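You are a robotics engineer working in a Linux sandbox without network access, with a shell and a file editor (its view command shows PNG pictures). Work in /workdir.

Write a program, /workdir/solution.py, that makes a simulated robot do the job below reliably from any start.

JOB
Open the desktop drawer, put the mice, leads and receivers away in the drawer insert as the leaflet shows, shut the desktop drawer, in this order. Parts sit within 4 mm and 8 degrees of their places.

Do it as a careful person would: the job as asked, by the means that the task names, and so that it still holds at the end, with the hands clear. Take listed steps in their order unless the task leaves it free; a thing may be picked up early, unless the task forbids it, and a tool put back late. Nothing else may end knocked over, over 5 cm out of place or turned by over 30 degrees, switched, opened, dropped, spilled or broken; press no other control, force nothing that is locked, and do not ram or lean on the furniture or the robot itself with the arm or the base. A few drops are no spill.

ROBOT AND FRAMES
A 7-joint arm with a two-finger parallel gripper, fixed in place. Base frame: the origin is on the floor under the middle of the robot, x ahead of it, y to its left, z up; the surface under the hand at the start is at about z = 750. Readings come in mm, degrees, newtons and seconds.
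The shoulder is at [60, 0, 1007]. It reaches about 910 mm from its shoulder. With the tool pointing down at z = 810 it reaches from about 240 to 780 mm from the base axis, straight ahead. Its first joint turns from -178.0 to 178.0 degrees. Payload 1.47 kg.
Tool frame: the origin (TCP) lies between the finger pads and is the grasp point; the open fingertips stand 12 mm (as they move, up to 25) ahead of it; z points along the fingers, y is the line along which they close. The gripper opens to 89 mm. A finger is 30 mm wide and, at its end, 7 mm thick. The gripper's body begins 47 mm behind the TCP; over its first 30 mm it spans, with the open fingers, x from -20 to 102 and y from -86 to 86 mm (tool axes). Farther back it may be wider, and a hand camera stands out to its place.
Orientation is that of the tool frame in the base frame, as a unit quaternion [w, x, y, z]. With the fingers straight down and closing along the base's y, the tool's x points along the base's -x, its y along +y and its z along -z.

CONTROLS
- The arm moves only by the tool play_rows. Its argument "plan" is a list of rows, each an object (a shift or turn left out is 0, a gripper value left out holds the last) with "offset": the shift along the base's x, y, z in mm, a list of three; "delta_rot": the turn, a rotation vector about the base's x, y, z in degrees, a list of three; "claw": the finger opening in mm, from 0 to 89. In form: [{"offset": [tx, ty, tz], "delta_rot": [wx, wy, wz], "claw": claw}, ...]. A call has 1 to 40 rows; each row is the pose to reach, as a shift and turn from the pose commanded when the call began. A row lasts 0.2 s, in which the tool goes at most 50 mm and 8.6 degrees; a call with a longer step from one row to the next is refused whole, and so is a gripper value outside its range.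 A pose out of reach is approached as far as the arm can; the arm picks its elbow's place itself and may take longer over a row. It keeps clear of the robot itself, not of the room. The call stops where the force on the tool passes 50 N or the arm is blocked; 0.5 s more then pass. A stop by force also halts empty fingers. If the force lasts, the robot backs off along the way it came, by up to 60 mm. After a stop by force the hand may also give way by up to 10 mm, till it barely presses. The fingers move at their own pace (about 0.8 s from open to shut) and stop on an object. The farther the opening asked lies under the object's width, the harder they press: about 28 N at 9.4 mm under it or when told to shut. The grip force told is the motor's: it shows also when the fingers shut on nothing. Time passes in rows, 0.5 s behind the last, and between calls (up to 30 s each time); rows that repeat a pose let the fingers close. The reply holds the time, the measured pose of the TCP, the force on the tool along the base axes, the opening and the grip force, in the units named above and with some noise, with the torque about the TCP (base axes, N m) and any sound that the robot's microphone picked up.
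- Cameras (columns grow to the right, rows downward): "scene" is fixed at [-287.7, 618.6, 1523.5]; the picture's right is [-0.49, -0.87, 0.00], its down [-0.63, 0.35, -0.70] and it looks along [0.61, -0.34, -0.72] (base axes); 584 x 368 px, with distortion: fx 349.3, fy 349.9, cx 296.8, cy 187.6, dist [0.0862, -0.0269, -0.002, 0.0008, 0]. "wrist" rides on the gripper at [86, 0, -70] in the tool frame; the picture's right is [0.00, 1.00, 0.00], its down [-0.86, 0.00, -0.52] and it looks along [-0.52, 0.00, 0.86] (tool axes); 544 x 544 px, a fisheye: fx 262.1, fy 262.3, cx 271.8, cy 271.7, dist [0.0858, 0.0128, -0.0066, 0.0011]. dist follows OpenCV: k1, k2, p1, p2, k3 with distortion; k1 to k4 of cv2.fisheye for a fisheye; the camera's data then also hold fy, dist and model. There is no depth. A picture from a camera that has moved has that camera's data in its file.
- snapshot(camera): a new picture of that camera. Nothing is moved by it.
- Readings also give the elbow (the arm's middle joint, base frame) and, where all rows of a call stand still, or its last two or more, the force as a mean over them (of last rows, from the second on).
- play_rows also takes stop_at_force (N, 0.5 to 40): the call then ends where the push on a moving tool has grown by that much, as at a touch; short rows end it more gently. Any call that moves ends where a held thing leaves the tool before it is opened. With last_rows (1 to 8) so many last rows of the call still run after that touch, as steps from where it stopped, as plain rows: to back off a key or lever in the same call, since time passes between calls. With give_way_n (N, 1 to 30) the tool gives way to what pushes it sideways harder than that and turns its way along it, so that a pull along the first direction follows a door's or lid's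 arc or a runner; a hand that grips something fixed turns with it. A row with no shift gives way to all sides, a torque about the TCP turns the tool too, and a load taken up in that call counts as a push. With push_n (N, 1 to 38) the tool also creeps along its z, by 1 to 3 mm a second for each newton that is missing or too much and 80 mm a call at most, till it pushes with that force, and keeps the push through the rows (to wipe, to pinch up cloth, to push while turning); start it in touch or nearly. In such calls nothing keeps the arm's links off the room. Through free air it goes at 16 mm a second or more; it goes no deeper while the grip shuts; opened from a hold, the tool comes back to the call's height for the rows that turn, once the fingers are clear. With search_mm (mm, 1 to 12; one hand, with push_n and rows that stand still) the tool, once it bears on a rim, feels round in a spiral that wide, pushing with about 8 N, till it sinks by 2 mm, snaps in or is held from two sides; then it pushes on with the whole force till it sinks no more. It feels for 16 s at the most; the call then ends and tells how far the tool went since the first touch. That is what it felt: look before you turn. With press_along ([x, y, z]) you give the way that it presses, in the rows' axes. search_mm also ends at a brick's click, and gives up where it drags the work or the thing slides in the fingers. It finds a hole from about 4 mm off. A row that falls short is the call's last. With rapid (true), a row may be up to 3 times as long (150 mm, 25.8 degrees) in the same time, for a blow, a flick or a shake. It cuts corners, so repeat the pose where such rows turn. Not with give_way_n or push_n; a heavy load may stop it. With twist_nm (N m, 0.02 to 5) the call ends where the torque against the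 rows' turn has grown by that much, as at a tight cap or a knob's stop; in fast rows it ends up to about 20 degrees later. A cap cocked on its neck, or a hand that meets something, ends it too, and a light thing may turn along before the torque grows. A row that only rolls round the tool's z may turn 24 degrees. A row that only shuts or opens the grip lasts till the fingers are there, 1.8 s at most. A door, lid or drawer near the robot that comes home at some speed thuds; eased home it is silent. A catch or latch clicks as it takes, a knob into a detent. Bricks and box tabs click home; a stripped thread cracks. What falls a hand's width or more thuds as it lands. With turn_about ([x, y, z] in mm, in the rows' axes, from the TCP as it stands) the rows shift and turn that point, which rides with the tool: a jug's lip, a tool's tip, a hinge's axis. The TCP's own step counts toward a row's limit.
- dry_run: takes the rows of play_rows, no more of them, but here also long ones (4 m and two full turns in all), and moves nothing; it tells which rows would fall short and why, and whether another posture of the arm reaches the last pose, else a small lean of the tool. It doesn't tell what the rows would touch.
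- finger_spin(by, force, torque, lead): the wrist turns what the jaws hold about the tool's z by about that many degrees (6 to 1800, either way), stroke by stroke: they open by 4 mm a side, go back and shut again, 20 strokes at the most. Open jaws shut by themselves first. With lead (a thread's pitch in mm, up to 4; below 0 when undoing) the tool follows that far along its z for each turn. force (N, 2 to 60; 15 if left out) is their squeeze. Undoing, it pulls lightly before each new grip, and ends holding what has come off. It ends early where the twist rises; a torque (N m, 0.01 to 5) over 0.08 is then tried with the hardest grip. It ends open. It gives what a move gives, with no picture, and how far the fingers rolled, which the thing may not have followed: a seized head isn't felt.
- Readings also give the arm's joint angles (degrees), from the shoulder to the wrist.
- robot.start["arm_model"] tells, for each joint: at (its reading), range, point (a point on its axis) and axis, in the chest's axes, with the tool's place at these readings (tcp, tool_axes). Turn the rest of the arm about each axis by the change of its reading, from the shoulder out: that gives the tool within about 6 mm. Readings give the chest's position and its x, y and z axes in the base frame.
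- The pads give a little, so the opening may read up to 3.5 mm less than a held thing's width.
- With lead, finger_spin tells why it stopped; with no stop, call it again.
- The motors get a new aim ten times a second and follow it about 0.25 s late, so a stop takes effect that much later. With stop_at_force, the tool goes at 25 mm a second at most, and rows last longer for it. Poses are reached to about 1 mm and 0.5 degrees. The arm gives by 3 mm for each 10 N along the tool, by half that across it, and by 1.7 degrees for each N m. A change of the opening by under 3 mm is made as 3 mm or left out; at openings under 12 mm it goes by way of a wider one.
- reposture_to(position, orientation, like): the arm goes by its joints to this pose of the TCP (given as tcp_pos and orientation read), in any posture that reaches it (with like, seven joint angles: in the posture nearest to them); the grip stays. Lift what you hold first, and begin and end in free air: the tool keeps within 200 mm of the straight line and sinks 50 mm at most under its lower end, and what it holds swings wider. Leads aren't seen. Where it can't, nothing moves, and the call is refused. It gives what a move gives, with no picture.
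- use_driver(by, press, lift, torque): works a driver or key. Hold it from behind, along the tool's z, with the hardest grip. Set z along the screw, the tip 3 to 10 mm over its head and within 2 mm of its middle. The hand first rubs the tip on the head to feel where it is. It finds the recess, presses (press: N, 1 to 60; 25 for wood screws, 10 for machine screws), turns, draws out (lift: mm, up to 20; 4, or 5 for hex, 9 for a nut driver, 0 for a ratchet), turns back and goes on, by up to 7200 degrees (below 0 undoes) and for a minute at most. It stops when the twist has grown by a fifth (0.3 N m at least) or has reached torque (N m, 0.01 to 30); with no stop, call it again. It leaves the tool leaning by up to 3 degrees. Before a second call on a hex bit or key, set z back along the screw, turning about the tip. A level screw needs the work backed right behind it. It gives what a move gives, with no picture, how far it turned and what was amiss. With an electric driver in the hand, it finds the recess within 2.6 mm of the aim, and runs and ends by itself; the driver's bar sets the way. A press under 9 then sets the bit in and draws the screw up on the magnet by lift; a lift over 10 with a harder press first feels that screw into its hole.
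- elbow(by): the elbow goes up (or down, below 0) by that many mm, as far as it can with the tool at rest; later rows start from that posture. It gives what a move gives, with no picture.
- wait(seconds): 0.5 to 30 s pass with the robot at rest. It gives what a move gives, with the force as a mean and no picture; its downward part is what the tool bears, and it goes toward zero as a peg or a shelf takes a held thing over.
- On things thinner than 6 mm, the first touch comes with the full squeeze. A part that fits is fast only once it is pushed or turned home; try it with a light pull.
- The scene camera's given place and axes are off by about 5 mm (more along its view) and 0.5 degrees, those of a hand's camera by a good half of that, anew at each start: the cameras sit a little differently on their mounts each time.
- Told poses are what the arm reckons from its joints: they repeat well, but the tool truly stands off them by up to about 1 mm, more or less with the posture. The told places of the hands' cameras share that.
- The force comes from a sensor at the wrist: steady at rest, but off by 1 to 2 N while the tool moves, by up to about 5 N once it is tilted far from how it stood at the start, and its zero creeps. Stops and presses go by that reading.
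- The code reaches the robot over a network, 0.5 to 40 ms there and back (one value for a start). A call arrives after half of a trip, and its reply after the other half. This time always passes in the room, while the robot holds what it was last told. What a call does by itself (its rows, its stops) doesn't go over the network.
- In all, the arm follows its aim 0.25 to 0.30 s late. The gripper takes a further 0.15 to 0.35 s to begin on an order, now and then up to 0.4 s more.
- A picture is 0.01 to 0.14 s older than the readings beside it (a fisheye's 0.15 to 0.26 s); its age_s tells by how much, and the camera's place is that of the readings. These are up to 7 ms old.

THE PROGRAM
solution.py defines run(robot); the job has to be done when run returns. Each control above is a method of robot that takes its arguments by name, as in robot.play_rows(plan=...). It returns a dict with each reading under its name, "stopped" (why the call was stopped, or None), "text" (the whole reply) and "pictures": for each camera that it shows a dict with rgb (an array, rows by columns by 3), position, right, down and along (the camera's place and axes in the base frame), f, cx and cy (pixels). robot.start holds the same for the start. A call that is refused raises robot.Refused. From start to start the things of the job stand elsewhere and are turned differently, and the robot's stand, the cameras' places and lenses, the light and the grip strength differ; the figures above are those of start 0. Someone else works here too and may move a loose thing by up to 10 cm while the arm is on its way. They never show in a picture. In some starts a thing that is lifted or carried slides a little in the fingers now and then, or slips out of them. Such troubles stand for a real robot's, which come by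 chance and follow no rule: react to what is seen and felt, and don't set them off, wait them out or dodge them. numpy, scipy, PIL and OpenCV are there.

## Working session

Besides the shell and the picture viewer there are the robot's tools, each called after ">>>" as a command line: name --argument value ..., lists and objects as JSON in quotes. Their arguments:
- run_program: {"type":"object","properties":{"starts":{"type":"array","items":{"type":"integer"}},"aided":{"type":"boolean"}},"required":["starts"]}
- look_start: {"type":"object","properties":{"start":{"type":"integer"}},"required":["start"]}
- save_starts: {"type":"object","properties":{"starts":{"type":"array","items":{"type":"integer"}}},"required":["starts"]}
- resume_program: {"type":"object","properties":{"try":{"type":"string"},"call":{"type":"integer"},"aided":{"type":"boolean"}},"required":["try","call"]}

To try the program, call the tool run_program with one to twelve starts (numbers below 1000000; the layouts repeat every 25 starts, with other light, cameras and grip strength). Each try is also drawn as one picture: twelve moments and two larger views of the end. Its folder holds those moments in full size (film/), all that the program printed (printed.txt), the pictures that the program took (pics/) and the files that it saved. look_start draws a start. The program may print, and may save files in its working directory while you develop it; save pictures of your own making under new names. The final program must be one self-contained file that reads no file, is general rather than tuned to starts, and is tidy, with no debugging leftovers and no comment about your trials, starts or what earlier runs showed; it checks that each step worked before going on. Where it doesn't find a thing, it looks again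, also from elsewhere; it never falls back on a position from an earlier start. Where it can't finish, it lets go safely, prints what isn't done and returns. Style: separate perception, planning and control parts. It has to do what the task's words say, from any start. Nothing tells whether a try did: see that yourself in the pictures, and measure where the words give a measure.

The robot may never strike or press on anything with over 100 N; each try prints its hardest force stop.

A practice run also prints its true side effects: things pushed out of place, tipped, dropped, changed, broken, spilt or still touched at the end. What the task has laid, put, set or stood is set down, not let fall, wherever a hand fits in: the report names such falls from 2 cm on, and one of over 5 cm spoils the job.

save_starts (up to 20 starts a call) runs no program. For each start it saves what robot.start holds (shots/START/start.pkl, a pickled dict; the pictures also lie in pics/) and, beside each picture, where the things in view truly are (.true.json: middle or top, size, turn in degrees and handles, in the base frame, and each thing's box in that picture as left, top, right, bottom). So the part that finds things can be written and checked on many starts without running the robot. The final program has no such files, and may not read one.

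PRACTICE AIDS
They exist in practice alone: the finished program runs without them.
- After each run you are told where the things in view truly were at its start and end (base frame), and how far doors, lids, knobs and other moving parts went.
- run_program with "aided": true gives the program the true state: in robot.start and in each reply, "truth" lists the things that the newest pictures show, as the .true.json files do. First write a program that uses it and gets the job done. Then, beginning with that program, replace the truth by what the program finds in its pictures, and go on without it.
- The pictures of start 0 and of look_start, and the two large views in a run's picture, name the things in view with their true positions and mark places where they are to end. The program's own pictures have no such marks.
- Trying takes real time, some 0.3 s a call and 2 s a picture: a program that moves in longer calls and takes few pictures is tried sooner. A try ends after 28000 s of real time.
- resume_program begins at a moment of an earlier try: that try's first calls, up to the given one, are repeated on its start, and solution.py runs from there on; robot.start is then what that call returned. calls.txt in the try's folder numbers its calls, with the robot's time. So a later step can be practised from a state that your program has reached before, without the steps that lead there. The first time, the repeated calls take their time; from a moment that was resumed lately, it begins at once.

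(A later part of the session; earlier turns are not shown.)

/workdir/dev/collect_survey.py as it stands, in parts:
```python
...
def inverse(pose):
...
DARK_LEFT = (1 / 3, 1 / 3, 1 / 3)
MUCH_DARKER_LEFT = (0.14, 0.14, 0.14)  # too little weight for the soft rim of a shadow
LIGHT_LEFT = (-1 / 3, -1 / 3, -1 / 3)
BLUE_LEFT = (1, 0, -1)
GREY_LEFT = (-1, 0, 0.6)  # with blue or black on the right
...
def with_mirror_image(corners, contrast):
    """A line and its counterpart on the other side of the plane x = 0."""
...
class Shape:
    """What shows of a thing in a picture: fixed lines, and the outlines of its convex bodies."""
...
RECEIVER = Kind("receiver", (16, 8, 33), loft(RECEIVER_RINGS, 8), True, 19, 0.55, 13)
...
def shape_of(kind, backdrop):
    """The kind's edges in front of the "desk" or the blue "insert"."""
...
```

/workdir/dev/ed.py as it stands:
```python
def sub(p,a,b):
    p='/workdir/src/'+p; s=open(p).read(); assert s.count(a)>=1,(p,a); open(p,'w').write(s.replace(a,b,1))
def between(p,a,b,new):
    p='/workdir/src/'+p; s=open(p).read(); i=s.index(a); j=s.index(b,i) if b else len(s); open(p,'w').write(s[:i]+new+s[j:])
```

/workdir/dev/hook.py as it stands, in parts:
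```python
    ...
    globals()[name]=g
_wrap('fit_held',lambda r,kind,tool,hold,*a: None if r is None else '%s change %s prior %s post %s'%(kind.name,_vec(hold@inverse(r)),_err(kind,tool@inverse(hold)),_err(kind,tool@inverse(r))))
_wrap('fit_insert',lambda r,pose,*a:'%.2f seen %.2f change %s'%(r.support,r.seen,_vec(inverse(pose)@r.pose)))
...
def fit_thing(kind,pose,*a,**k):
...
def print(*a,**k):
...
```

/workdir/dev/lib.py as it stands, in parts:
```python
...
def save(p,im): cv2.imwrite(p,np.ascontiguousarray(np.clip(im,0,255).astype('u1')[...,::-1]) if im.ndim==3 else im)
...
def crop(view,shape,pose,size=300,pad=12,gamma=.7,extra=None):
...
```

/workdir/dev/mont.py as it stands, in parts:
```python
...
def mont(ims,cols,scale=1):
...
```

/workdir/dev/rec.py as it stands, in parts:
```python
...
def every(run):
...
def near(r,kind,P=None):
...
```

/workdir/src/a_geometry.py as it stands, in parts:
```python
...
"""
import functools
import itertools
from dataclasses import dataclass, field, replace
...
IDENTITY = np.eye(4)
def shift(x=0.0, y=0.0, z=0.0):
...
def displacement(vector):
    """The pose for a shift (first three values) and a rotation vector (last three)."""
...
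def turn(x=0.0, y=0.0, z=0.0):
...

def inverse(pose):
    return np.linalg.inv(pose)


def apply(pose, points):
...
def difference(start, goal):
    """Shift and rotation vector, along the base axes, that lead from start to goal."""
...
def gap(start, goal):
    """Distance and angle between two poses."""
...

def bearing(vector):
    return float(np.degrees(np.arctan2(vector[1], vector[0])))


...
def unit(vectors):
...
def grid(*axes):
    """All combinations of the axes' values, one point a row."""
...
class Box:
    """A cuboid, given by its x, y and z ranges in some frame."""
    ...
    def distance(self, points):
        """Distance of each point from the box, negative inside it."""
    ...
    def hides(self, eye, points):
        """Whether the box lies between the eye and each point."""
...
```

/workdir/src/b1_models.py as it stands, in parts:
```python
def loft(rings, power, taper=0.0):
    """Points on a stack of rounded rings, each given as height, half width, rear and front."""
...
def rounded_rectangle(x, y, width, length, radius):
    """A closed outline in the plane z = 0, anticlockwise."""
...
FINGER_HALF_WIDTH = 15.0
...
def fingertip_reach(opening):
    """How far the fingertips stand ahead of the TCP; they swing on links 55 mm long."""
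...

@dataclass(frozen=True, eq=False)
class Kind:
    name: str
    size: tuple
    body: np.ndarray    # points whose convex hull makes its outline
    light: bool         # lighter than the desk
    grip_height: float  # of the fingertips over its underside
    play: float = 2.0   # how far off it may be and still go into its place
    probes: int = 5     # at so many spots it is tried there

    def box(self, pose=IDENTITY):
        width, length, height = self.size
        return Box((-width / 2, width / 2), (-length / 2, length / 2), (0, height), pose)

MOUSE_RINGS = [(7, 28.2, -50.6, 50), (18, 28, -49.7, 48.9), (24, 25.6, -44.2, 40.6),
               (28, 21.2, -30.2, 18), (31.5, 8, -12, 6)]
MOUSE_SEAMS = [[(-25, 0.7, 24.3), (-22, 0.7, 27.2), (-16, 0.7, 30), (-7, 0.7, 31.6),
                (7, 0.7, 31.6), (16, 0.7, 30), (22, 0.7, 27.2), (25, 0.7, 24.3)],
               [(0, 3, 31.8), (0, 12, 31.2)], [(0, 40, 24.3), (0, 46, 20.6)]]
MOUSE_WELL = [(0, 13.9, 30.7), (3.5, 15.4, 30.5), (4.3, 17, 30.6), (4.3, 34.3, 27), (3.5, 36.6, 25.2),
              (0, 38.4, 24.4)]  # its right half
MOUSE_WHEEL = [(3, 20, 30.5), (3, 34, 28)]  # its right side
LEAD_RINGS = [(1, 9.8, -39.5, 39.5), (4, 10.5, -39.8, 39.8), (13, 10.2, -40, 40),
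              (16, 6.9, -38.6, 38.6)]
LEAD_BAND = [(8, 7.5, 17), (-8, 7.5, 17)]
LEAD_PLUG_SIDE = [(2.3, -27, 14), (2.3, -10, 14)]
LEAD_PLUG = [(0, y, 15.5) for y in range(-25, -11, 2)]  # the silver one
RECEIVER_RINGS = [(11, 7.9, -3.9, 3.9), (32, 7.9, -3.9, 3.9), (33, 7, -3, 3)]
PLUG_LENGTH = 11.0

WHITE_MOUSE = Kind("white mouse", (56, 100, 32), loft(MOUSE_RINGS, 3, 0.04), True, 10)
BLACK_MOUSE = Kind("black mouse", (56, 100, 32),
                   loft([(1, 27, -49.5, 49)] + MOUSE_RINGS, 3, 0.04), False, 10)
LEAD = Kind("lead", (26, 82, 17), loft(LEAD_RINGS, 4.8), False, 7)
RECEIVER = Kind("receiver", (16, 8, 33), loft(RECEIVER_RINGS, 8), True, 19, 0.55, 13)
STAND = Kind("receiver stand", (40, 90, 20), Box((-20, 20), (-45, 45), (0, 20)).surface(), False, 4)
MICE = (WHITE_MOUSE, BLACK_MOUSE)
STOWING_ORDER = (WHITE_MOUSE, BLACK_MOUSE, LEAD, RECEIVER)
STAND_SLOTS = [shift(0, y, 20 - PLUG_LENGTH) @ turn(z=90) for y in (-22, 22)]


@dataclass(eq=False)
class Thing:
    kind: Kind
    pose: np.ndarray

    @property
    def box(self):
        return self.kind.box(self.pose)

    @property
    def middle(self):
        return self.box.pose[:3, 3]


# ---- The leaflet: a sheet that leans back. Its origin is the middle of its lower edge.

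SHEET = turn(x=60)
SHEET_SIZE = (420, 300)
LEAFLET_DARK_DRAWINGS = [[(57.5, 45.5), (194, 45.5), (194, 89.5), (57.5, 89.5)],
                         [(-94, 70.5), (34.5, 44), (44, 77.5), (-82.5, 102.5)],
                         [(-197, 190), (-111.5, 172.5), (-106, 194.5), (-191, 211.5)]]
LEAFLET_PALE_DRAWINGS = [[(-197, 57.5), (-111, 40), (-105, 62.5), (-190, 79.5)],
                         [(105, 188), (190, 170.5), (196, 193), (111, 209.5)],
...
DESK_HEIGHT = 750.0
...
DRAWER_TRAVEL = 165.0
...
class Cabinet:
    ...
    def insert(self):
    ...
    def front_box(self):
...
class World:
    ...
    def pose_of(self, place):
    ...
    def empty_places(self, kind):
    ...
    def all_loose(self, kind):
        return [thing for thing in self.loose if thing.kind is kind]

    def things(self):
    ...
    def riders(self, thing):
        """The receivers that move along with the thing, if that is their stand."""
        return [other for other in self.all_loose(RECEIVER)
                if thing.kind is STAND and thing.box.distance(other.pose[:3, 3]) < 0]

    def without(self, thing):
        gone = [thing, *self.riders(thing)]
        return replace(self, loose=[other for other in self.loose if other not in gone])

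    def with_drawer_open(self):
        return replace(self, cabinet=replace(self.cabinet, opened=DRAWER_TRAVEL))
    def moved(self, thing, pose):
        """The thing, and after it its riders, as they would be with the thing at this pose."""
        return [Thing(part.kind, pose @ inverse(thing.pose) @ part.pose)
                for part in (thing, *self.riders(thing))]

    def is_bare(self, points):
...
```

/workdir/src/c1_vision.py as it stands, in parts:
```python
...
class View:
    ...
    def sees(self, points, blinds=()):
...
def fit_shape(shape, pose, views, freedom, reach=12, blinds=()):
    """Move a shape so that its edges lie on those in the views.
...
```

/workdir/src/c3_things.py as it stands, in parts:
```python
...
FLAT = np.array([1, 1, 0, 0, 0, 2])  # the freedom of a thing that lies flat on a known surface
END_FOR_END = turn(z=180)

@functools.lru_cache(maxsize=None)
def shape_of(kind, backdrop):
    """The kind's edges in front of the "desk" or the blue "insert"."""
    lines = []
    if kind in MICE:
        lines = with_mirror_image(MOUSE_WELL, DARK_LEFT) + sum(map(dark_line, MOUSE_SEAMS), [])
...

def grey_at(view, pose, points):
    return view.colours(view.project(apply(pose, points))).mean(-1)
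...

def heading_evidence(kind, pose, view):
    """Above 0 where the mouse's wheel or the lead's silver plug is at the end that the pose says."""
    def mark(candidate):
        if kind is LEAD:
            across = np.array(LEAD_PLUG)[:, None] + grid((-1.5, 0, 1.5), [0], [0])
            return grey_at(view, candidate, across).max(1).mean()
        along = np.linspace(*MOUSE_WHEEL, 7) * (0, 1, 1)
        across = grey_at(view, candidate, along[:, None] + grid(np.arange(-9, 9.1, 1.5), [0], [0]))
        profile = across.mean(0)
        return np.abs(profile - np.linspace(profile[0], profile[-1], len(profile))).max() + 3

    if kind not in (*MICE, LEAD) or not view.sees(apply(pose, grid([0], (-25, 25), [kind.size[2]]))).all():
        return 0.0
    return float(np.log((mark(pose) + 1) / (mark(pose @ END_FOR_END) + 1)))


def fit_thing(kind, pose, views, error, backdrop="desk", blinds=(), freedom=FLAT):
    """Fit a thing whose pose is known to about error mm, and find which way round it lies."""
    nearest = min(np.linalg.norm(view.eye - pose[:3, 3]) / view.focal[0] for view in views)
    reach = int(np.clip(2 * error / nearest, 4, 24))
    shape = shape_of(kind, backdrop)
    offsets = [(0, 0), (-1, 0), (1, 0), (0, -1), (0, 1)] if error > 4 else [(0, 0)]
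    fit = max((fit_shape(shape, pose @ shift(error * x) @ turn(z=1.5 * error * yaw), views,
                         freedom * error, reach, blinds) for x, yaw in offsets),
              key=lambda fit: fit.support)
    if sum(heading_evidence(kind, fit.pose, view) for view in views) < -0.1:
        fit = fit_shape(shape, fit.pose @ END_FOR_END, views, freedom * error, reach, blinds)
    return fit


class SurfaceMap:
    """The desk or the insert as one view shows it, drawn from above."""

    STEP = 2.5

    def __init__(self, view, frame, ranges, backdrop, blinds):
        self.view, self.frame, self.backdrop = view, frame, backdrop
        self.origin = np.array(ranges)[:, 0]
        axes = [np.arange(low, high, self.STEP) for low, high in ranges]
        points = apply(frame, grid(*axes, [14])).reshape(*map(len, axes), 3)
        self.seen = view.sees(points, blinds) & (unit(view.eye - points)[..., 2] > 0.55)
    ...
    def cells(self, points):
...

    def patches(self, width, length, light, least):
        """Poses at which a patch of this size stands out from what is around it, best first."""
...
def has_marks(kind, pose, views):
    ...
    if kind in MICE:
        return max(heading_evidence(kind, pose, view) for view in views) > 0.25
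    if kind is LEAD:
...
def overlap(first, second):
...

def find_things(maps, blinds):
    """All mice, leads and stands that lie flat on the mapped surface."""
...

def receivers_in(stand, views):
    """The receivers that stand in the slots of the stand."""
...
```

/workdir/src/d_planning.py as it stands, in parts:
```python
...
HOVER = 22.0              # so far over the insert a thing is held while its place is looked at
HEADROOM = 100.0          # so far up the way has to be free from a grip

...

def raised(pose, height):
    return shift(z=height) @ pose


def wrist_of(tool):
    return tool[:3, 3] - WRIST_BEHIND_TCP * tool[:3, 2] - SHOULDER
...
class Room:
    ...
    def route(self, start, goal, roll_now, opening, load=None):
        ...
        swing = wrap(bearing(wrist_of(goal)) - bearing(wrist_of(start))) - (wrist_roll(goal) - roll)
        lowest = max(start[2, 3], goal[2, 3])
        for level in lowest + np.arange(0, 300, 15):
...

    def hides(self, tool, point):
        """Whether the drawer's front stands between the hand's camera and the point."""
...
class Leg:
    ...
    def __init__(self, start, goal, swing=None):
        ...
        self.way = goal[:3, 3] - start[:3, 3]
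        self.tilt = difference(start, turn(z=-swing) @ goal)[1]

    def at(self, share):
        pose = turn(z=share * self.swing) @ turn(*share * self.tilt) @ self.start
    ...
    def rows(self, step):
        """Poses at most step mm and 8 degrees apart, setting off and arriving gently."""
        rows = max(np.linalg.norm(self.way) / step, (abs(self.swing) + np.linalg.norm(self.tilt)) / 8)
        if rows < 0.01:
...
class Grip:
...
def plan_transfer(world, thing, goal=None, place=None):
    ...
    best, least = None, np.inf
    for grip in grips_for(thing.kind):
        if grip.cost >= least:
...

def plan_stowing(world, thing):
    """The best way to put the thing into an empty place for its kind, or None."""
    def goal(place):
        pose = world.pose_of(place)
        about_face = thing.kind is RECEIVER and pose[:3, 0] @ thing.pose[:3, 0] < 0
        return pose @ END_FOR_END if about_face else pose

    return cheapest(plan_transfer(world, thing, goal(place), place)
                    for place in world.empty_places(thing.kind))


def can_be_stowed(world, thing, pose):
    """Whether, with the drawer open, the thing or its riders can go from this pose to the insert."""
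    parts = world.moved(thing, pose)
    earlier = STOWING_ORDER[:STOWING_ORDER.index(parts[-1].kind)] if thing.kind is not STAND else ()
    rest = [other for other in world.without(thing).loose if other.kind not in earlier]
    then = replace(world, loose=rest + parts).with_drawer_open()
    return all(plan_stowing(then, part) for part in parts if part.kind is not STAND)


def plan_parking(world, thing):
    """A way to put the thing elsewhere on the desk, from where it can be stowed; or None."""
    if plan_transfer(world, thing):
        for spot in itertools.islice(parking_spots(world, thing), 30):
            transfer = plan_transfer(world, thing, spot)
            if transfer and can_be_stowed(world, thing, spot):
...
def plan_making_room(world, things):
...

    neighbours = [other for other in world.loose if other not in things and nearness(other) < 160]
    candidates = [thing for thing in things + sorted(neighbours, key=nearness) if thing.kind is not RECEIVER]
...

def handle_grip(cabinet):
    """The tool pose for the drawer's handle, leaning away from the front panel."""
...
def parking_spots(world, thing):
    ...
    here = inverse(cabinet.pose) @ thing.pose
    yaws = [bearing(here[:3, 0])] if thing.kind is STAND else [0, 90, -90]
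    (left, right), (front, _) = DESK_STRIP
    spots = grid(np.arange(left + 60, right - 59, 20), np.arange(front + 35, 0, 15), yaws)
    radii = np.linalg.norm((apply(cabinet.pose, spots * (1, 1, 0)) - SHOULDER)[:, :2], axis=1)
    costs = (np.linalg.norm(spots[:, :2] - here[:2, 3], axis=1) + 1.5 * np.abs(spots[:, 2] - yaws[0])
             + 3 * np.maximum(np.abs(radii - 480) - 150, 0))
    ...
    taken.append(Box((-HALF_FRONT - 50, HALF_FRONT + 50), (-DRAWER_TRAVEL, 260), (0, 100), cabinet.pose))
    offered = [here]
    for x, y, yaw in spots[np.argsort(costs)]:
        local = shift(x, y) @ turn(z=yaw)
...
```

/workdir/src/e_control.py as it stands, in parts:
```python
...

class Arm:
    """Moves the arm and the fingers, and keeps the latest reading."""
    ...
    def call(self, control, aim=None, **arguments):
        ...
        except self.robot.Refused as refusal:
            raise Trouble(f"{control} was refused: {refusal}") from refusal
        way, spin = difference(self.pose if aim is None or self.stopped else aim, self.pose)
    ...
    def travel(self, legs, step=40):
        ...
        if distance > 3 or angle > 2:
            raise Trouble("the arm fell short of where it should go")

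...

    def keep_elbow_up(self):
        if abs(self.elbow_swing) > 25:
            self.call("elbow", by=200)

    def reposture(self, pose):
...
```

```bash
cd /workdir/dev; cat t11.py; cat > t13.py <<'E'
from t12 import *
ims=[]
for run in ['012_start0','014_start17']:
    k=0
    for n,r in every(run):
        if r['extra'] and r['extra']['kind']=='receiver' and 'carry_out' in r['who'] and k<4:
            k+=1;t=near(r,RECEIVER);print(run,n,r['who'][:30],vec(inverse(r['tool'])@t.pose))
            im=crop(r['view'],shape_of(RECEIVER,'desk'),t.pose,330,14);ims.append(im)
save('../v/a.png',mont(ims,4))
E
python t13.py
```

```text
# close looks on the desk
from rec import *
from collections import defaultdict
R=defaultdict(list);rng=np.random.default_rng(0)
for run in sys.argv[1:]:
  for n,r in every(run):
    if r['who'].startswith('wrist<look_at'):
        k=KN[r['extra']['kind']];t=near(r,k)
        if np.linalg.norm(t.middle-r['tool'][:3,3])>110: continue
        f=fit_thing(k,t.pose@displacement(rng.normal(size=6)*[1,1,0,0,0,1]*(.5 if k is RECEIVER else 2)),[r['view']],1 if k is RECEIVER else 5,'desk',r['world'].cabinet.boxes()[:-1])
        R[k.name].append([f.support,*vec(inverse(t.pose)@f.pose)[[0,1,5]]])
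for k,a in R.items():
    a=np.array(a);print(k,len(a),'support',a[:,0].min().round(2),np.median(a[:,0]).round(2),'mean',a[:,1:].mean(0),'max',np.abs(a[:,1:]).max(0))
012_start0 43 wrist<look_at<reach_for<carry_ [   0.86    0.18   99.8  -126.97 -127.49    0.34]
012_start0 44 wrist<put_into<carry_out<stow< [   1.65   -0.15   44.39 -127.3  -127.13    0.33]
012_start0 45 wrist<carry_out<stow<persist<d [ -0.97  -0.47  99.94 126.32 125.59   1.88]
012_start0 46 wrist<look_at<reach_for<carry_ [  1.78   0.71  99.3  127.71 126.8    0.17]
014_start17 45 wrist<look_at<reach_for<carry_ [   0.87   -0.1    99.   -127.09 -127.43    0.17]
014_start17 46 wrist<take<carry_out<stow<pers [   1.13    0.22   44.4  -127.09 -127.43    0.17]
014_start17 47 wrist<put_into<carry_out<stow< [  1.32   0.05  43.21 126.99 127.38   0.5 ]
014_start17 48 wrist<carry_out<stow<persist<d [  0.51   0.1   99.52 126.67 127.06   0.79]
```

View /workdir/v/a.png

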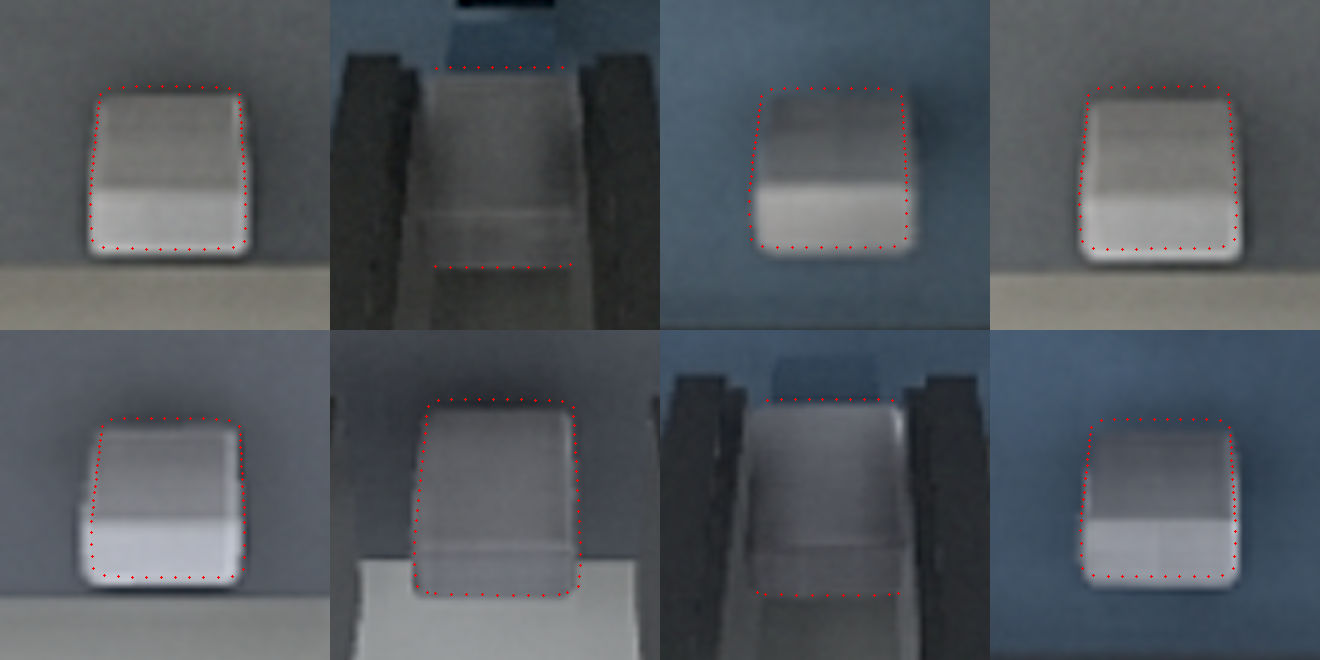

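```bash
cd /workdir/dev; python - <<'E'
from ed import *
sub('b1_models.py','[(11, 7.9, -3.9, 3.9), (32, 7.9, -3.9, 3.9), (33, 7, -3, 3)]','[(12, 7.9, -3.9, 3.9), (32.8, 7.9, -3.9, 3.9), (33.6, 7.2, -3.2, 3.2)]')
E
cat > t13.py <<'E'
from t12 import *
R={}
for run in ['012_start0','014_start16','014_start17','014_start19']:
    last=None
    for n,r in every(run):
        if r['extra'] and r['extra']['kind']=='receiver' and 'carry_out' in r['who'] and 'put_into' not in r['who']:
            t=near(r,RECEIVER);w=r['who'].split('<')[1]
            f=fit_thing(RECEIVER,t.pose,[r['view']],1,'insert',[r['world'].cabinet.front_box()])
            d=f.pose[:3,3]-t.pose[:3,3]
            R.setdefault(w,[]).append([d@r['tool'][:3,0],d@r['tool'][:3,1],f.support,f.seen])
for w,a in R.items(): a=np.array(a);print(w,a[:,0],a[:,0].mean().round(2),a[:,1].mean().round(2),a[:,2])
E
python t13.py
```

```text
look_at [-0.25 -0.94 -0.73 -0.6  -0.52 -0.21  0.01  0.18  0.07  0.27  0.2   0.3   0.43] -0.14 0.33 [0.94 0.94 0.71 0.72 0.94 0.94 0.93 0.78 0.82 0.83 0.88 0.83 0.79]
carry_out [-0.17 -0.33  0.08  0.34 -0.74 -0.73  0.49] -0.15 0.15 [0.7  0.77 0.76 0.68 0.84 0.89 0.78]
take [-0.95 -0.87 -0.62 -0.24 -0.5   0.    0.    2.37  0.    2.1  -0.26] 0.09 -0.22 [0.61 0.61 0.66 0.68 0.68 0.   0.   0.32 0.   0.32 0.56]
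```

```bash
cd /workdir; for r in 012_start0 014_start16 014_start17 014_start19 014_start7; do echo "-- $r"; grep -E "fit_held|feel_in [a-z ]+(True|False)|PIC.*wrist<carry_out" -A1 runs/$r/log.txt | grep -E "^ +(fit_held|feel_in|fit )" | sed -E 's/ +/ /g; s/\[ /[/g; s/change \[[^]]*\] prior err/prior/; s/seen [0-9.]+//' | awk '/fit_held/{printf "\n%s",$0;next}{printf " |%s",$0}' | grep -E "lead|mouse" | sed -E 's/fit_held //; s/feel_in (lead|white mouse|black mouse) True probes/p/; s/fit (lead|white mouse|black mouse)/seat/; s/post err/post/; s/ mouse//' | cut -c1-200; done
```

```text
-- 012_start0
 white prior [0.4 -0.4 -0.2 0.2 0.2 0.3] post [0.4 -0.4 -0.7 -0.3 0.2 -0.1] | seat 0.92  change [0.1 0.8 0.2] err [-0. 0.2 0. 0. 0. 0.3]
 white prior [0.3 -0.6 -1. -0.3 0.2 0.2] post [0.3 0.3 -1. -0.8 -0.1 0.2] | seat 0.93  change [0.1 0.3 -0.1] err [0.2 0.7 0. 0. 0. 0.1]
 black prior [0.3 -0.9 0.3 -0.1 -0. 1. ] post [0.3 -0. -1. -0.8 -0.1 0.4] | seat 0.78  change [0.3 -0.7 0.2] err [-0. -0. 0. 0. 0. 0.4]
 black prior [0.2 -0.6 -0.1 0. -0. -0.3] post [-0. 0.4 -0.9 -0.4 -0.1 0.5] | seat 0.78  change [-0. 0.5 -0.2] err [0.1 -0. 0. 0. 0. 0. ]
 lead prior [0.1 0.5 3.4 0.2 0. -0. ] post [0. 1.2 -0.3 -1.1 0.4 0.2] | seat 0.70  change [-0.3 -1.6 -0.5] err [0.2 -0.4 -2. 0. 0. -0.3]
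 None | seat 0.67  change [-0.4 0.3 0. ] err [-0.4 -1. 0. 0. 0. -0. ]
-- 014_start16
 white prior [-0. -0.5 0.4 0.2 0. -0.5] post [0. 0.5 -1. 0.4 0.2 -0.1] | p 1 at [-0.6 0. -0.8] | seat 0.92  change [0.2 -0.1 0. ] err [-0.3 0.2 0. 0. 0. 0.1]
 white prior [-0. 0.6 3.4 -0.1 0. 0.1] post [-0.1 -0.2 -1. 0.1 3.2 0.6] | p 1 at [-0.4 -0.5 -0.6] | seat 0.92  change [-0.1 0.4 0.1] err [-0. -0.1 0. 0. 0. 0.3]
 black prior [-0.4 1.1 -0.1 0.2 0.3 0.5] post [-0.5 0.1 -0.3 0.2 0.6 0.3] | p 1 at [-0.4 -0.2 -0.6] | seat 0.74  change [-0. -0.4 -0. ] err [-0.5 -0.4 0. 0. 0. 0.3]
 black prior [-0.4 -0.7 -0.2 -0.1 -0. 0.4] post [-0.5 -0.8 -0.4 -0.3 -0.2 0.3] | p 1 at [0.5 -0.3 -0.5] | seat 0.74  change [-0.1 1.1 0.4] err [-0.5 -0.2 0. 0. 0. 0.9]
 lead prior [-0.6 -0.6 1.2 -0.3 -0. 0.1] post [-0. -0.9 -0.5 1.7 0.7 -0.5] | p 1 at [0.3 -0. 1.4] | seat 0.61  change [-0.6 -0.6 0.5] err [-0.2 -0.7 0. 0. 0. -0.2]
 lead prior [-0.1 0.6 0.4 -0. 0.1 0.4] post [0.2 1. -0.1 -0.9 0.1 0.7] | p 1 at [0.4 0.3 0.4] | seat 0.75  change [0. -0.3 -0.1] err [-0.1 0.3 0. 0. 0. -0. ]
-- 014_start17
 white prior [-0.3 -0.6 -0.4 0.1 0. 0.4] post [-0.4 -0.3 -0.5 -0. -0. 0.5] | p 1 at [0.6 -0.1 -0. ] | seat 0.94  change [-0.2 0.5 0.2] err [-1.1 -0.1 0. 0. 0. 0.4]
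 white prior [-0.1 0.6 0.2 -0.1 0.1 0.2] post [-0.2 0.5 -0.2 -0.3 0.1 0.1] | p 1 at [0.4 0.2 -0.2] | seat 0.94  change [-0.2 0.4 -0. ] err [-0.8 -0.1 0. 0. 0. 0.1]
 black prior [-0.1 0. 0.2 0.1 0.2 0. ] post [-0. 1.1 -0.4 0.6 0.4 -0.1] | p 1 at [-0. 0.2 -0.5] | seat 0.83  change [-0. -0.5 0.2] err [-0.7 0.8 0. 0. 0. 0.4]
 black prior [0.1 -0.3 -0.1 0.1 0.1 0.4] post [0. -0.4 -0.4 -0.2 0.2 0.5] | p 1 at [-0.2 -0.4 -0.3] | seat 0.85  change [-0.4 -0.2 0.1] err [-0.7 -0. 0. 0. 0. 0.4]
 lead prior [-1. 1.3 -0.2 0.2 -0. 0.2] post [-0.8 0.9 -0.1 -0.1 0.1 0.5] | p 1 at [0.2 0. 0.8] | seat 0.75  change [-0.4 -0.8 -0.4] err [-0.8 -0.3 0. 0. 0. -0.2]
 lead prior [-0.5 0.4 -1.1 0. -0.1 -0. ] post [-0.2 -0.2 -1.8 -0.7 -0. 0.4] | p 1 at [0. -0.2 -0.4] | seat 0.74  change [-0.7 0.2 0.3] err [-0.2 0.2 0. 0. 0. 0.4]
-- 014_start19
 white prior [0.6 -0.4 -0.2 -0.1 0.2 0.1] post [0.5 -0.6 -0.9 -0.2 0.4 -0. ] | p 1 at [0.5 -0.5 -0.6] | seat 0.94  change [-0.3 1.1 -0. ] err [1.1 -0.1 0. 0. 0. 0. ]
 white prior [1.5 -0.3 0.6 0. 0.1 0.1] post [1. -0.7 -0.2 0.4 -8.1 0.3] | p 1 at [-0.4 -0.5 2.7] | seat 0.93  change [-0.6 0.2 -0.5] err [1. -0.3 0. 0. 0. -0.5]
 black prior [0.9 -0.3 -0.1 0.2 0.1 0.4] post [0.9 -1.3 -0.8 0.2 0.1 -0.1] | p 1 at [0.3 0.4 -0.5] | seat 0.83  change [0.4 0.4 -0.2] err [0.7 -0.2 0. 0. 0. -0.1]
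 black prior [0.5 -0.4 -0.2 -0.2 -0. 0.4] post [0.4 -0.9 -1. -0.2 0. -0.1] | p 1 at [0.6 0.1 -0.7] | seat 0.80  change [0.7 -0.3 -0.4] err [1.4 -0.4 0. 0. 0. -0.2]
 lead prior [1.2 -0.4 0.4 -0. -0.1 -0.6] post [1.9 -0.6 -1.6 1.7 0.7 -0.9] | p 1 at [0. -0.1 -0.4] | seat 0.69  change [-0.4 -1. 0.6] err [1.7 -1.5 0. 0. 0. -0.5]
 lead prior [0.9 0.4 0. 0.4 -0.1 -0. ] post [1.1 0.7 -0.4 0.1 0.2 0.4] | p 1 at [0.2 0.4 -0.2] | seat 0.71  change [0.2 -0.3 -0.8] err [1.3 -0.4 0. 0. 0. 0.1]
-- 014_start7
```

```bash
cd /workdir/dev; cp -r ../src /workdir/dev/src_bak1; cat > /tmp/e.py <<'E'
import sys; sys.path.insert(0,'/workdir/dev')
from ed import *
# ---------------- models
f='b1_models.py'
between(f,'@dataclass(frozen=True, eq=False)\nclass Kind','    def box(self, pose=IDENTITY)','''@dataclass(frozen=True, eq=False)
class Kind:
    name: str
    size: tuple
    body: np.ndarray      # points whose convex hull makes its outline
    light: bool           # lighter than the desk
    grip_height: float    # of the fingertips over its underside
    play: float = 2.0     # how far off it may be and still go into its place
    probes: int = 5       # at so many spots it is tried there
    sunk: float = 3.0     # this close to the bottom of its place it is surely in
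    upright: np.ndarray = None  # for a fallen receiver: the frame that it has when it stands

''')
between(f,'PLUG_LENGTH = 11.0','STAND_SLOTS =','''PLUG_LENGTH = 11.0
HEAD_MIDDLE = 22.5  # of a receiver, from the tip of its plug


def fallen_receiver(width, height, roll):
    """A receiver that lies on a side, with its origin under its head and its plug towards -y."""
    upright = shift(0, -HEAD_MIDDLE, height / 2) @ turn(x=-90) @ turn(z=roll)
    return Kind("receiver", (width, 2 * HEAD_MIDDLE, height), apply(upright, RECEIVER.body), True,
                grip_height=height / 4, upright=upright)


WHITE_MOUSE = Kind("white mouse", (56, 100, 32), loft(MOUSE_RINGS, 3, 0.04), True, grip_height=10)
BLACK_MOUSE = Kind("black mouse", (56, 100, 32), loft([(1, 27, -49.5, 49)] + MOUSE_RINGS, 3, 0.04), False,
                   grip_height=10)
LEAD = Kind("lead", (26, 82, 17), loft(LEAD_RINGS, 4.8), False, grip_height=7, sunk=1.5)
RECEIVER = Kind("receiver", (16, 8, 33), loft(RECEIVER_RINGS, 8), True,
                grip_height=19, play=0.55, probes=13, sunk=5.5)
STAND = Kind("receiver stand", (40, 90, 20), Box((-20, 20), (-45, 45), (0, 20)).surface(), False,
             grip_height=4)
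MICE = (WHITE_MOUSE, BLACK_MOUSE)
FALLEN = (fallen_receiver(16, 8, 0), fallen_receiver(8, 16, 90))
STOWING_ORDER = (WHITE_MOUSE, BLACK_MOUSE, LEAD, RECEIVER)
''')
sub(f,'''        return self.box.pose[:3, 3]

''','''        return self.box.pose[:3, 3]

    @property
    def on_desk(self):
        return self.pose[2, 3] < DESK_HEIGHT + 5

    def at(self, pose):
        """The thing at another pose. A fallen receiver that is stood up is a plain one again."""
        return Thing(self.kind, pose) if is_level(pose) else Thing(RECEIVER, pose @ self.kind.upright)

''')
sub(f,'''        return [thing for thing in self.loose if thing.kind is kind]
''','''        return [thing for thing in self.loose if thing.kind.name == kind.name]

    def missing(self):
        """The kinds of which fewer things are known than places are empty."""
        return [kind for kind in STOWING_ORDER if len(self.all_loose(kind)) < len(self.empty_places(kind))]
''')
sub(f,'''        return [other for other in self.all_loose(RECEIVER)
                if thing.kind is STAND and thing.box.distance(other.pose[:3, 3]) < 0]
''','''        return [other for other in self.all_loose(RECEIVER)
                if thing.kind is STAND and not other.on_desk and thing.box.distance(other.pose[:3, 3]) < 2]

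    def movable(self):
        """The loose things, apart from those that ride on the stand."""
        riders = [rider for thing in self.loose for rider in self.riders(thing)]
        return [thing for thing in self.loose if thing not in riders]
''')
sub(f,'''        return [Thing(part.kind, pose @ inverse(thing.pose) @ part.pose)
                for part in (thing, *self.riders(thing))]
''','''        return [part.at(pose @ inverse(thing.pose) @ part.pose) for part in (thing, *self.riders(thing))]
''')
sub(f,'''    @property
    def drawer(self):''','''    @property
    def is_open(self):
        return self.opened > DRAWER_TRAVEL - 8

    @property
    def drawer(self):''')
sub('a_geometry.py','''def bearing(vector):''','''def is_level(pose):
    return pose[2, 2] > 0.7


def bearing(vector):''')
sub('a_geometry.py','import functools\n','import contextlib\nimport functools\n')
sub('a_geometry.py','''def inverse(pose):''','''def raised(pose, height):
    return shift(z=height) @ pose


def inverse(pose):''')
# ---------------- planning
f='d_planning.py'
sub(f,'''def raised(pose, height):
    return shift(z=height) @ pose


''','')
sub(f,'''HEADROOM = 100.0 ''','''CARRY_HEIGHT = 45.0       # a load is lifted by so much, to pass over what lies on the desk
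RIGHTING_LEAN = 52.0      # of the hand that takes a fallen receiver to stand it up
HEADROOM = 100.0 ''')
between(f,'        lowest = max(start[2, 3], goal[2, 3])','    def hides(self, tool','''        low, high = sorted((start[2, 3], goal[2, 3]))
        for level in np.r_[high - 30:low:-30, 0][::-1].tolist() + (high + np.arange(0, 300, 15)).tolist():
            first, last = (raised(pose, max(level - pose[2, 3], 0)) for pose in (start, goal))
            across = Leg(first, last, swing)
            if self.is_free(across, 12, opening, load):
                return [Leg(start, first), across, Leg(last, goal)]
        return None

    def is_free(self, leg, margin, opening, load=None):
        count = 2 + int(max(np.linalg.norm(leg.way) / 15, leg.angle / 8))
        return all(self.clearance(leg.at(share), opening, load) > margin
                   for share in np.linspace(0, 1, count))

''')
sub(f,'''        for level in np.r_[high - 30:low:-30, 0][::-1].tolist() + (high + np.arange(0, 300, 15)).tolist():
''','''        for level in np.arange(min(low + HEADROOM - LOOK_HEIGHT, high), high + 300, 15):
''')
sub(f,'''        self.tilt = difference(start, turn(z=-swing) @ goal)[1]
''','''        self.tilt = difference(start, turn(z=-swing) @ goal)[1]
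        self.angle = abs(swing) + np.linalg.norm(self.tilt)
''')
sub(f,'''(abs(self.swing) + np.linalg.norm(self.tilt)) / 8)''','''self.angle / 8)''')
between(f,'@functools.lru_cache(maxsize=None)\ndef grips_for','@dataclass(eq=False)\nclass Transfer','''def grip_at(kind, span, azimuth, lean, aside=0, slant=0):
    """A grip with the fingertips' middle so far aside, towards the camera, of the thing's middle."""
    height = kind.grip_height + FINGER_HALF_WIDTH * abs(np.sin(np.radians(lean)))
    tips = turn(z=azimuth) @ shift(aside, 0, height)
    tool = pointing_down(0, lean) @ shift(z=-fingertip_reach(span))
    cost = abs(lean) / 6 + abs(aside) / 5 + abs(slant) / 2 + 10 * (span != kind.size[0])
    return Grip(tips @ tool, tips @ turn(x=slant) @ tool, span, cost)


@functools.lru_cache(maxsize=None)
def grips_for(kind, righting):
    """The ways to take a thing from above, plainest first, or the way to stand it up."""
    width, length, _ = kind.size
    if righting:
        return [grip_at(kind, width, -90, RIGHTING_LEAN, aside=5)]
    sides = [(width, 90), (width, -90)] + [(length, 0), (length, 180)] * (kind is LEAD)
    asides, slants = ([0], [0]) if kind in (RECEIVER, *FALLEN) else ((0, 11, -11), (0, 9, -9))
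    choices = itertools.product(sides, (0, 10, -10, 18, -18, 28), asides, slants)
    return sorted((grip_at(kind, *side, *rest) for side, *rest in choices), key=lambda grip: grip.cost)


''')
sub(f,'for grip in grips_for(thing.kind):','for grip in grips_for(thing.kind, goal is not None and not is_level(goal)):')
between(f,'def plan_stowing(world, thing):','def plan_parking','''def plan_stowing(world, thing):
    """The best way to put the thing into an empty place, or first to stand it up; or None."""
    def goal(place):
        pose = world.pose_of(place)
        about_face = thing.kind is RECEIVER and pose[:3, 0] @ thing.pose[:3, 0] < 0
        return pose @ END_FOR_END if about_face else pose

    if thing.kind in FALLEN:
        standing = thing.pose @ shift(z=HEAD_MIDDLE) @ turn(x=90)
        possible = thing.on_desk and can_be_stowed(world, thing, standing)
        return plan_transfer(world, thing, standing) if possible else None
    return cheapest(plan_transfer(world, thing, goal(place), place)
                    for place in world.empty_places(thing.kind))


def can_be_stowed(world, thing, pose):
    """Whether, with the drawer open, the thing or its riders can go from this pose to the insert."""
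    parts = world.moved(thing, pose)
    earlier = STOWING_ORDER[:STOWING_ORDER.index(thing.kind)] if thing.kind in (*MICE, LEAD) else ()
    rest = [other for other in world.without(thing).loose if other.kind not in earlier]
    then = replace(world, loose=rest + parts).with_drawer_open()
    return all(plan_stowing(then, part) for part in parts if part.kind is not STAND)


''')
between(f,'    neighbours = [other for other','def handle_grip','''    candidates = sorted((other for other in world.movable() if nearness(other) < 160), key=nearness)
    return next(filter(None, (plan_parking(world, thing) for thing in candidates)), None)


def in_the_way(world):
    """The things that the drawer would push, or that couldn't be stowed once it is open."""
    sweep, things = drawer_sweep(world.cabinet), world.movable()
    return ([thing for thing in things if least_distance(thing.box.surface(10), sweep) < 6]
            or [thing for thing in things if not can_be_stowed(world, thing, thing.pose)])


''')
sub(f,'''    yaws = [bearing(here[:3, 0])] if thing.kind is STAND else [0, 90, -90]
''','''    yaws = [90, -90] if thing.kind in FALLEN else [0, 90, -90]
    if thing.kind is STAND:
        yaws = [bearing(here[:3, 0])]
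''')
sub(f,'''1.5 * np.abs(spots[:, 2] - yaws[0])''','''1.5 * np.abs(spots[:, 2])''')
sub(f,'''    offered = [here]
''','''    offered = [here] if thing.on_desk else []
''')
# ---------------- control
f='e_control.py'
sub(f,'''class Arm:''','''class FellShort(Trouble):
    """The arm hasn't reached the end of a move."""


class Arm:''')
sub(f,'raise Trouble("the arm fell short','raise FellShort("the arm fell short')
sub(f,'''    def keep_elbow_up(self):
        if abs(self.elbow_swing) > 25:
            self.call("elbow", by=200)
''','''    def keep_elbow_up(self, tolerance=25):
        if abs(self.elbow_swing) > tolerance:
            with contextlib.suppress(Refused):
                self.call("elbow", self.aim, by=200)
''')
sub(f,'''class FellShort(Trouble):''','''class Refused(Trouble):
    """The robot has refused a call."""


class FellShort(Trouble):''')
sub(f,'raise Trouble(f"{control} was refused','raise Refused(f"{control} was refused')
# ---------------- things
f='c3_things.py'
between(f,'    lines = []\n    if kind in MICE:','def grey_at','''    lines, small = [], kind in (RECEIVER, *FALLEN)
    if small and (backdrop == "desk" or kind in FALLEN):  # only the top stands out
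        (width, length), height = np.ptp(kind.body[:, :2], axis=0) - 0.6, kind.body[:, 2].max() - 0.3
        return Shape([(rounded_rectangle(0, 0, width, length, 1) + (0, 0, height), LIGHT_LEFT)], step=1.5)
    if kind in MICE:
        lines = with_mirror_image(MOUSE_WELL, DARK_LEFT) + sum(map(dark_line, MOUSE_SEAMS), [])
    if kind is BLACK_MOUSE:
        lines += with_mirror_image(MOUSE_WHEEL, LIGHT_LEFT)
    if kind is LEAD:
        lines = [(LEAD_BAND, BLUE_LEFT)] + with_mirror_image(LEAD_PLUG_SIDE, LIGHT_LEFT)
        lines += [(apply(END_FOR_END, corners), contrast) for corners, contrast in lines]
    outline = LIGHT_LEFT if kind.light else MUCH_DARKER_LEFT if backdrop == "desk" else GREY_LEFT
    return Shape(lines, [(kind.body, outline)], step=1.5 if small else 3)


''')
between(f,'def heading_evidence','class SurfaceMap','''def heading_evidence(kind, pose, view):
    """Above 0 where the thing's wheel or silver plug is at the end that the pose says."""
    def stands_out(candidate, line, half_width):
        points = np.linspace(*line, 7)[:, None] + grid(np.linspace(-half_width, half_width, 13), [0], [0])
        profile = grey_at(view, candidate, points).mean(0)
        return np.abs(profile - np.linspace(profile[0], profile[-1], len(profile))).max() + 3

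    def mark(candidate):
        if kind in MICE:
            return stands_out(candidate, np.multiply(MOUSE_WHEEL, (0, 1, 1)), 9)
        if kind in FALLEN:
            return stands_out(candidate, [(0, y, 0.8 * kind.size[2]) for y in (-16, -21)], 12)
        return grey_at(view, candidate, np.array(LEAD_PLUG)[:, None] + grid((-1.5, 0, 1.5), [0], [0])).max(1).mean()

    ends = apply(pose, grid([0], (-25, 25), [kind.size[2]]))
    if kind in (RECEIVER, STAND) or not view.sees(ends).all():
        return 0.0
    return float(np.log((mark(pose) + 1) / (mark(pose @ END_FOR_END) + 1)))


def fit_thing(kind, pose, views, error, backdrop="desk", blinds=()):
    """Fit a thing whose pose is known to about error mm, and find which way round it lies."""
    def fit_from(start):
        return fit_shape(shape_of(kind, backdrop), start, views, FLAT * error, reach, blinds)

    pixel = min(np.linalg.norm(view.eye - pose[:3, 3]) / view.focal[0] for view in views)
    reach = int(np.clip(2 * error / pixel, 4, 24))
    fit = fit_from(pose)
    if error > 4 and 0.15 < fit.support < 0.8:
        others = [fit_from(pose @ displacement(sign * error * np.array(step))) for sign in (1, -1)
                  for step in ((1, 0, 0, 0, 0, 0), (0, 1, 0, 0, 0, 0), (0, 0, 0, 0, 0, 1.5))]
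        fit = max([fit] + others, key=lambda entry: entry.support)
    if sum(heading_evidence(kind, fit.pose, view) for view in views) < -0.1:
        fit = fit_from(fit.pose @ END_FOR_END)
    return fit


''')
sub(f,'''    STEP = 2.5
''','''    STEP = 2.5
    LEVEL = 14.0  # what is this high over the surface is drawn in its true place
''')
sub(f,'grid(*axes, [14])','grid(*axes, [self.LEVEL])')
sub(f,'''    def patches(self''','''    def sighted(self, pose, height):
        """Where a thing is whose patch is drawn at the pose, but is at this height over the surface."""
        ray = self.view.eye - apply(pose, (0, 0, self.LEVEL))
        return shift(*ray[:2] * (height - self.LEVEL) / ray[2]) @ pose

    def patches(self''')
sub(f,'for view in views) > 0.25','for view in views) > 0.5')
between(f,'def find_things(maps, blinds):','def receivers_in','''def views_showing(maps, pose):
    """Of the maps' views that show this spot, the three that look down on it most steeply."""
    views = [surface.view for surface in maps if surface.seen[surface.cells(pose[:3, 3])]]
    return sorted(views, key=lambda view: -unit(view.eye - pose[:3, 3])[2])[:3]


def best_first(found):
    """The things of (score, thing) pairs by falling score, leaving out any that overlap a better one."""
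    things = []
    for _, thing in sorted(found, key=lambda entry: -entry[0]):
        if not any(overlap(thing, other) for other in things):
            things.append(thing)
    return things


def find_things(maps, blinds):
    """All mice, leads and stands that lie flat on the mapped surface, the clearest first."""
    found = []
    for kind, width in ((WHITE_MOUSE, 54), (BLACK_MOUSE, 54), (LEAD, 22), (STAND, 40)):
        settled = []
        for surface in maps:
            for pose in surface.patches(width, kind.size[1] - 4, kind.light, 0.25):
                views = views_showing(maps, pose)
                if not views or any(gap(pose, done)[0] < 25 for done in settled):
                    continue
                fit = fit_thing(kind, pose, views, 6, surface.backdrop, blinds)
                if fit.support > 0.42 and fit.seen > 0.4 and has_marks(kind, fit.pose, views):
                    found.append((fit.support - 0.1 * (kind is STAND), Thing(kind, fit.pose)))
                    settled += [fit.pose] * (fit.support > 0.65)
    return best_first(found)


def find_strays(maps, known, blinds):
    """Receivers that stand or lie on the mapped surface, or on the stand, outside of any slot."""
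    found = []
    for surface in maps:
        for pose in surface.patches(14, 18, True, 0.2):
            views = views_showing(maps, pose)
            spot = apply(pose, (0, 0, surface.LEVEL))
            under = [thing.kind for thing in known if thing.box.distance(spot) < 4]
            floors = [0] + [STAND.size[2]] * (STAND in under)
            for kind, floor in itertools.product((RECEIVER, *FALLEN), floors if views else []):
                start = raised(surface.sighted(pose, floor + kind.size[2]), floor)
                fit = fit_thing(kind, start @ turn(z=90 * (kind is RECEIVER)), views, 5, "desk", blinds)
                thing = Thing(kind, fit.pose)
                if fit.support > 0.55 and not any(overlap(thing, other) for other in known):
                    found.append((fit.support, thing))
    return best_first(found)


''')
E
python /tmp/e.py; grep -n "raised" ../src/c*.py | head -3
```

```text
../src/c3_things.py:195:                start = raised(surface.sighted(pose, floor + kind.size[2]), floor)
```

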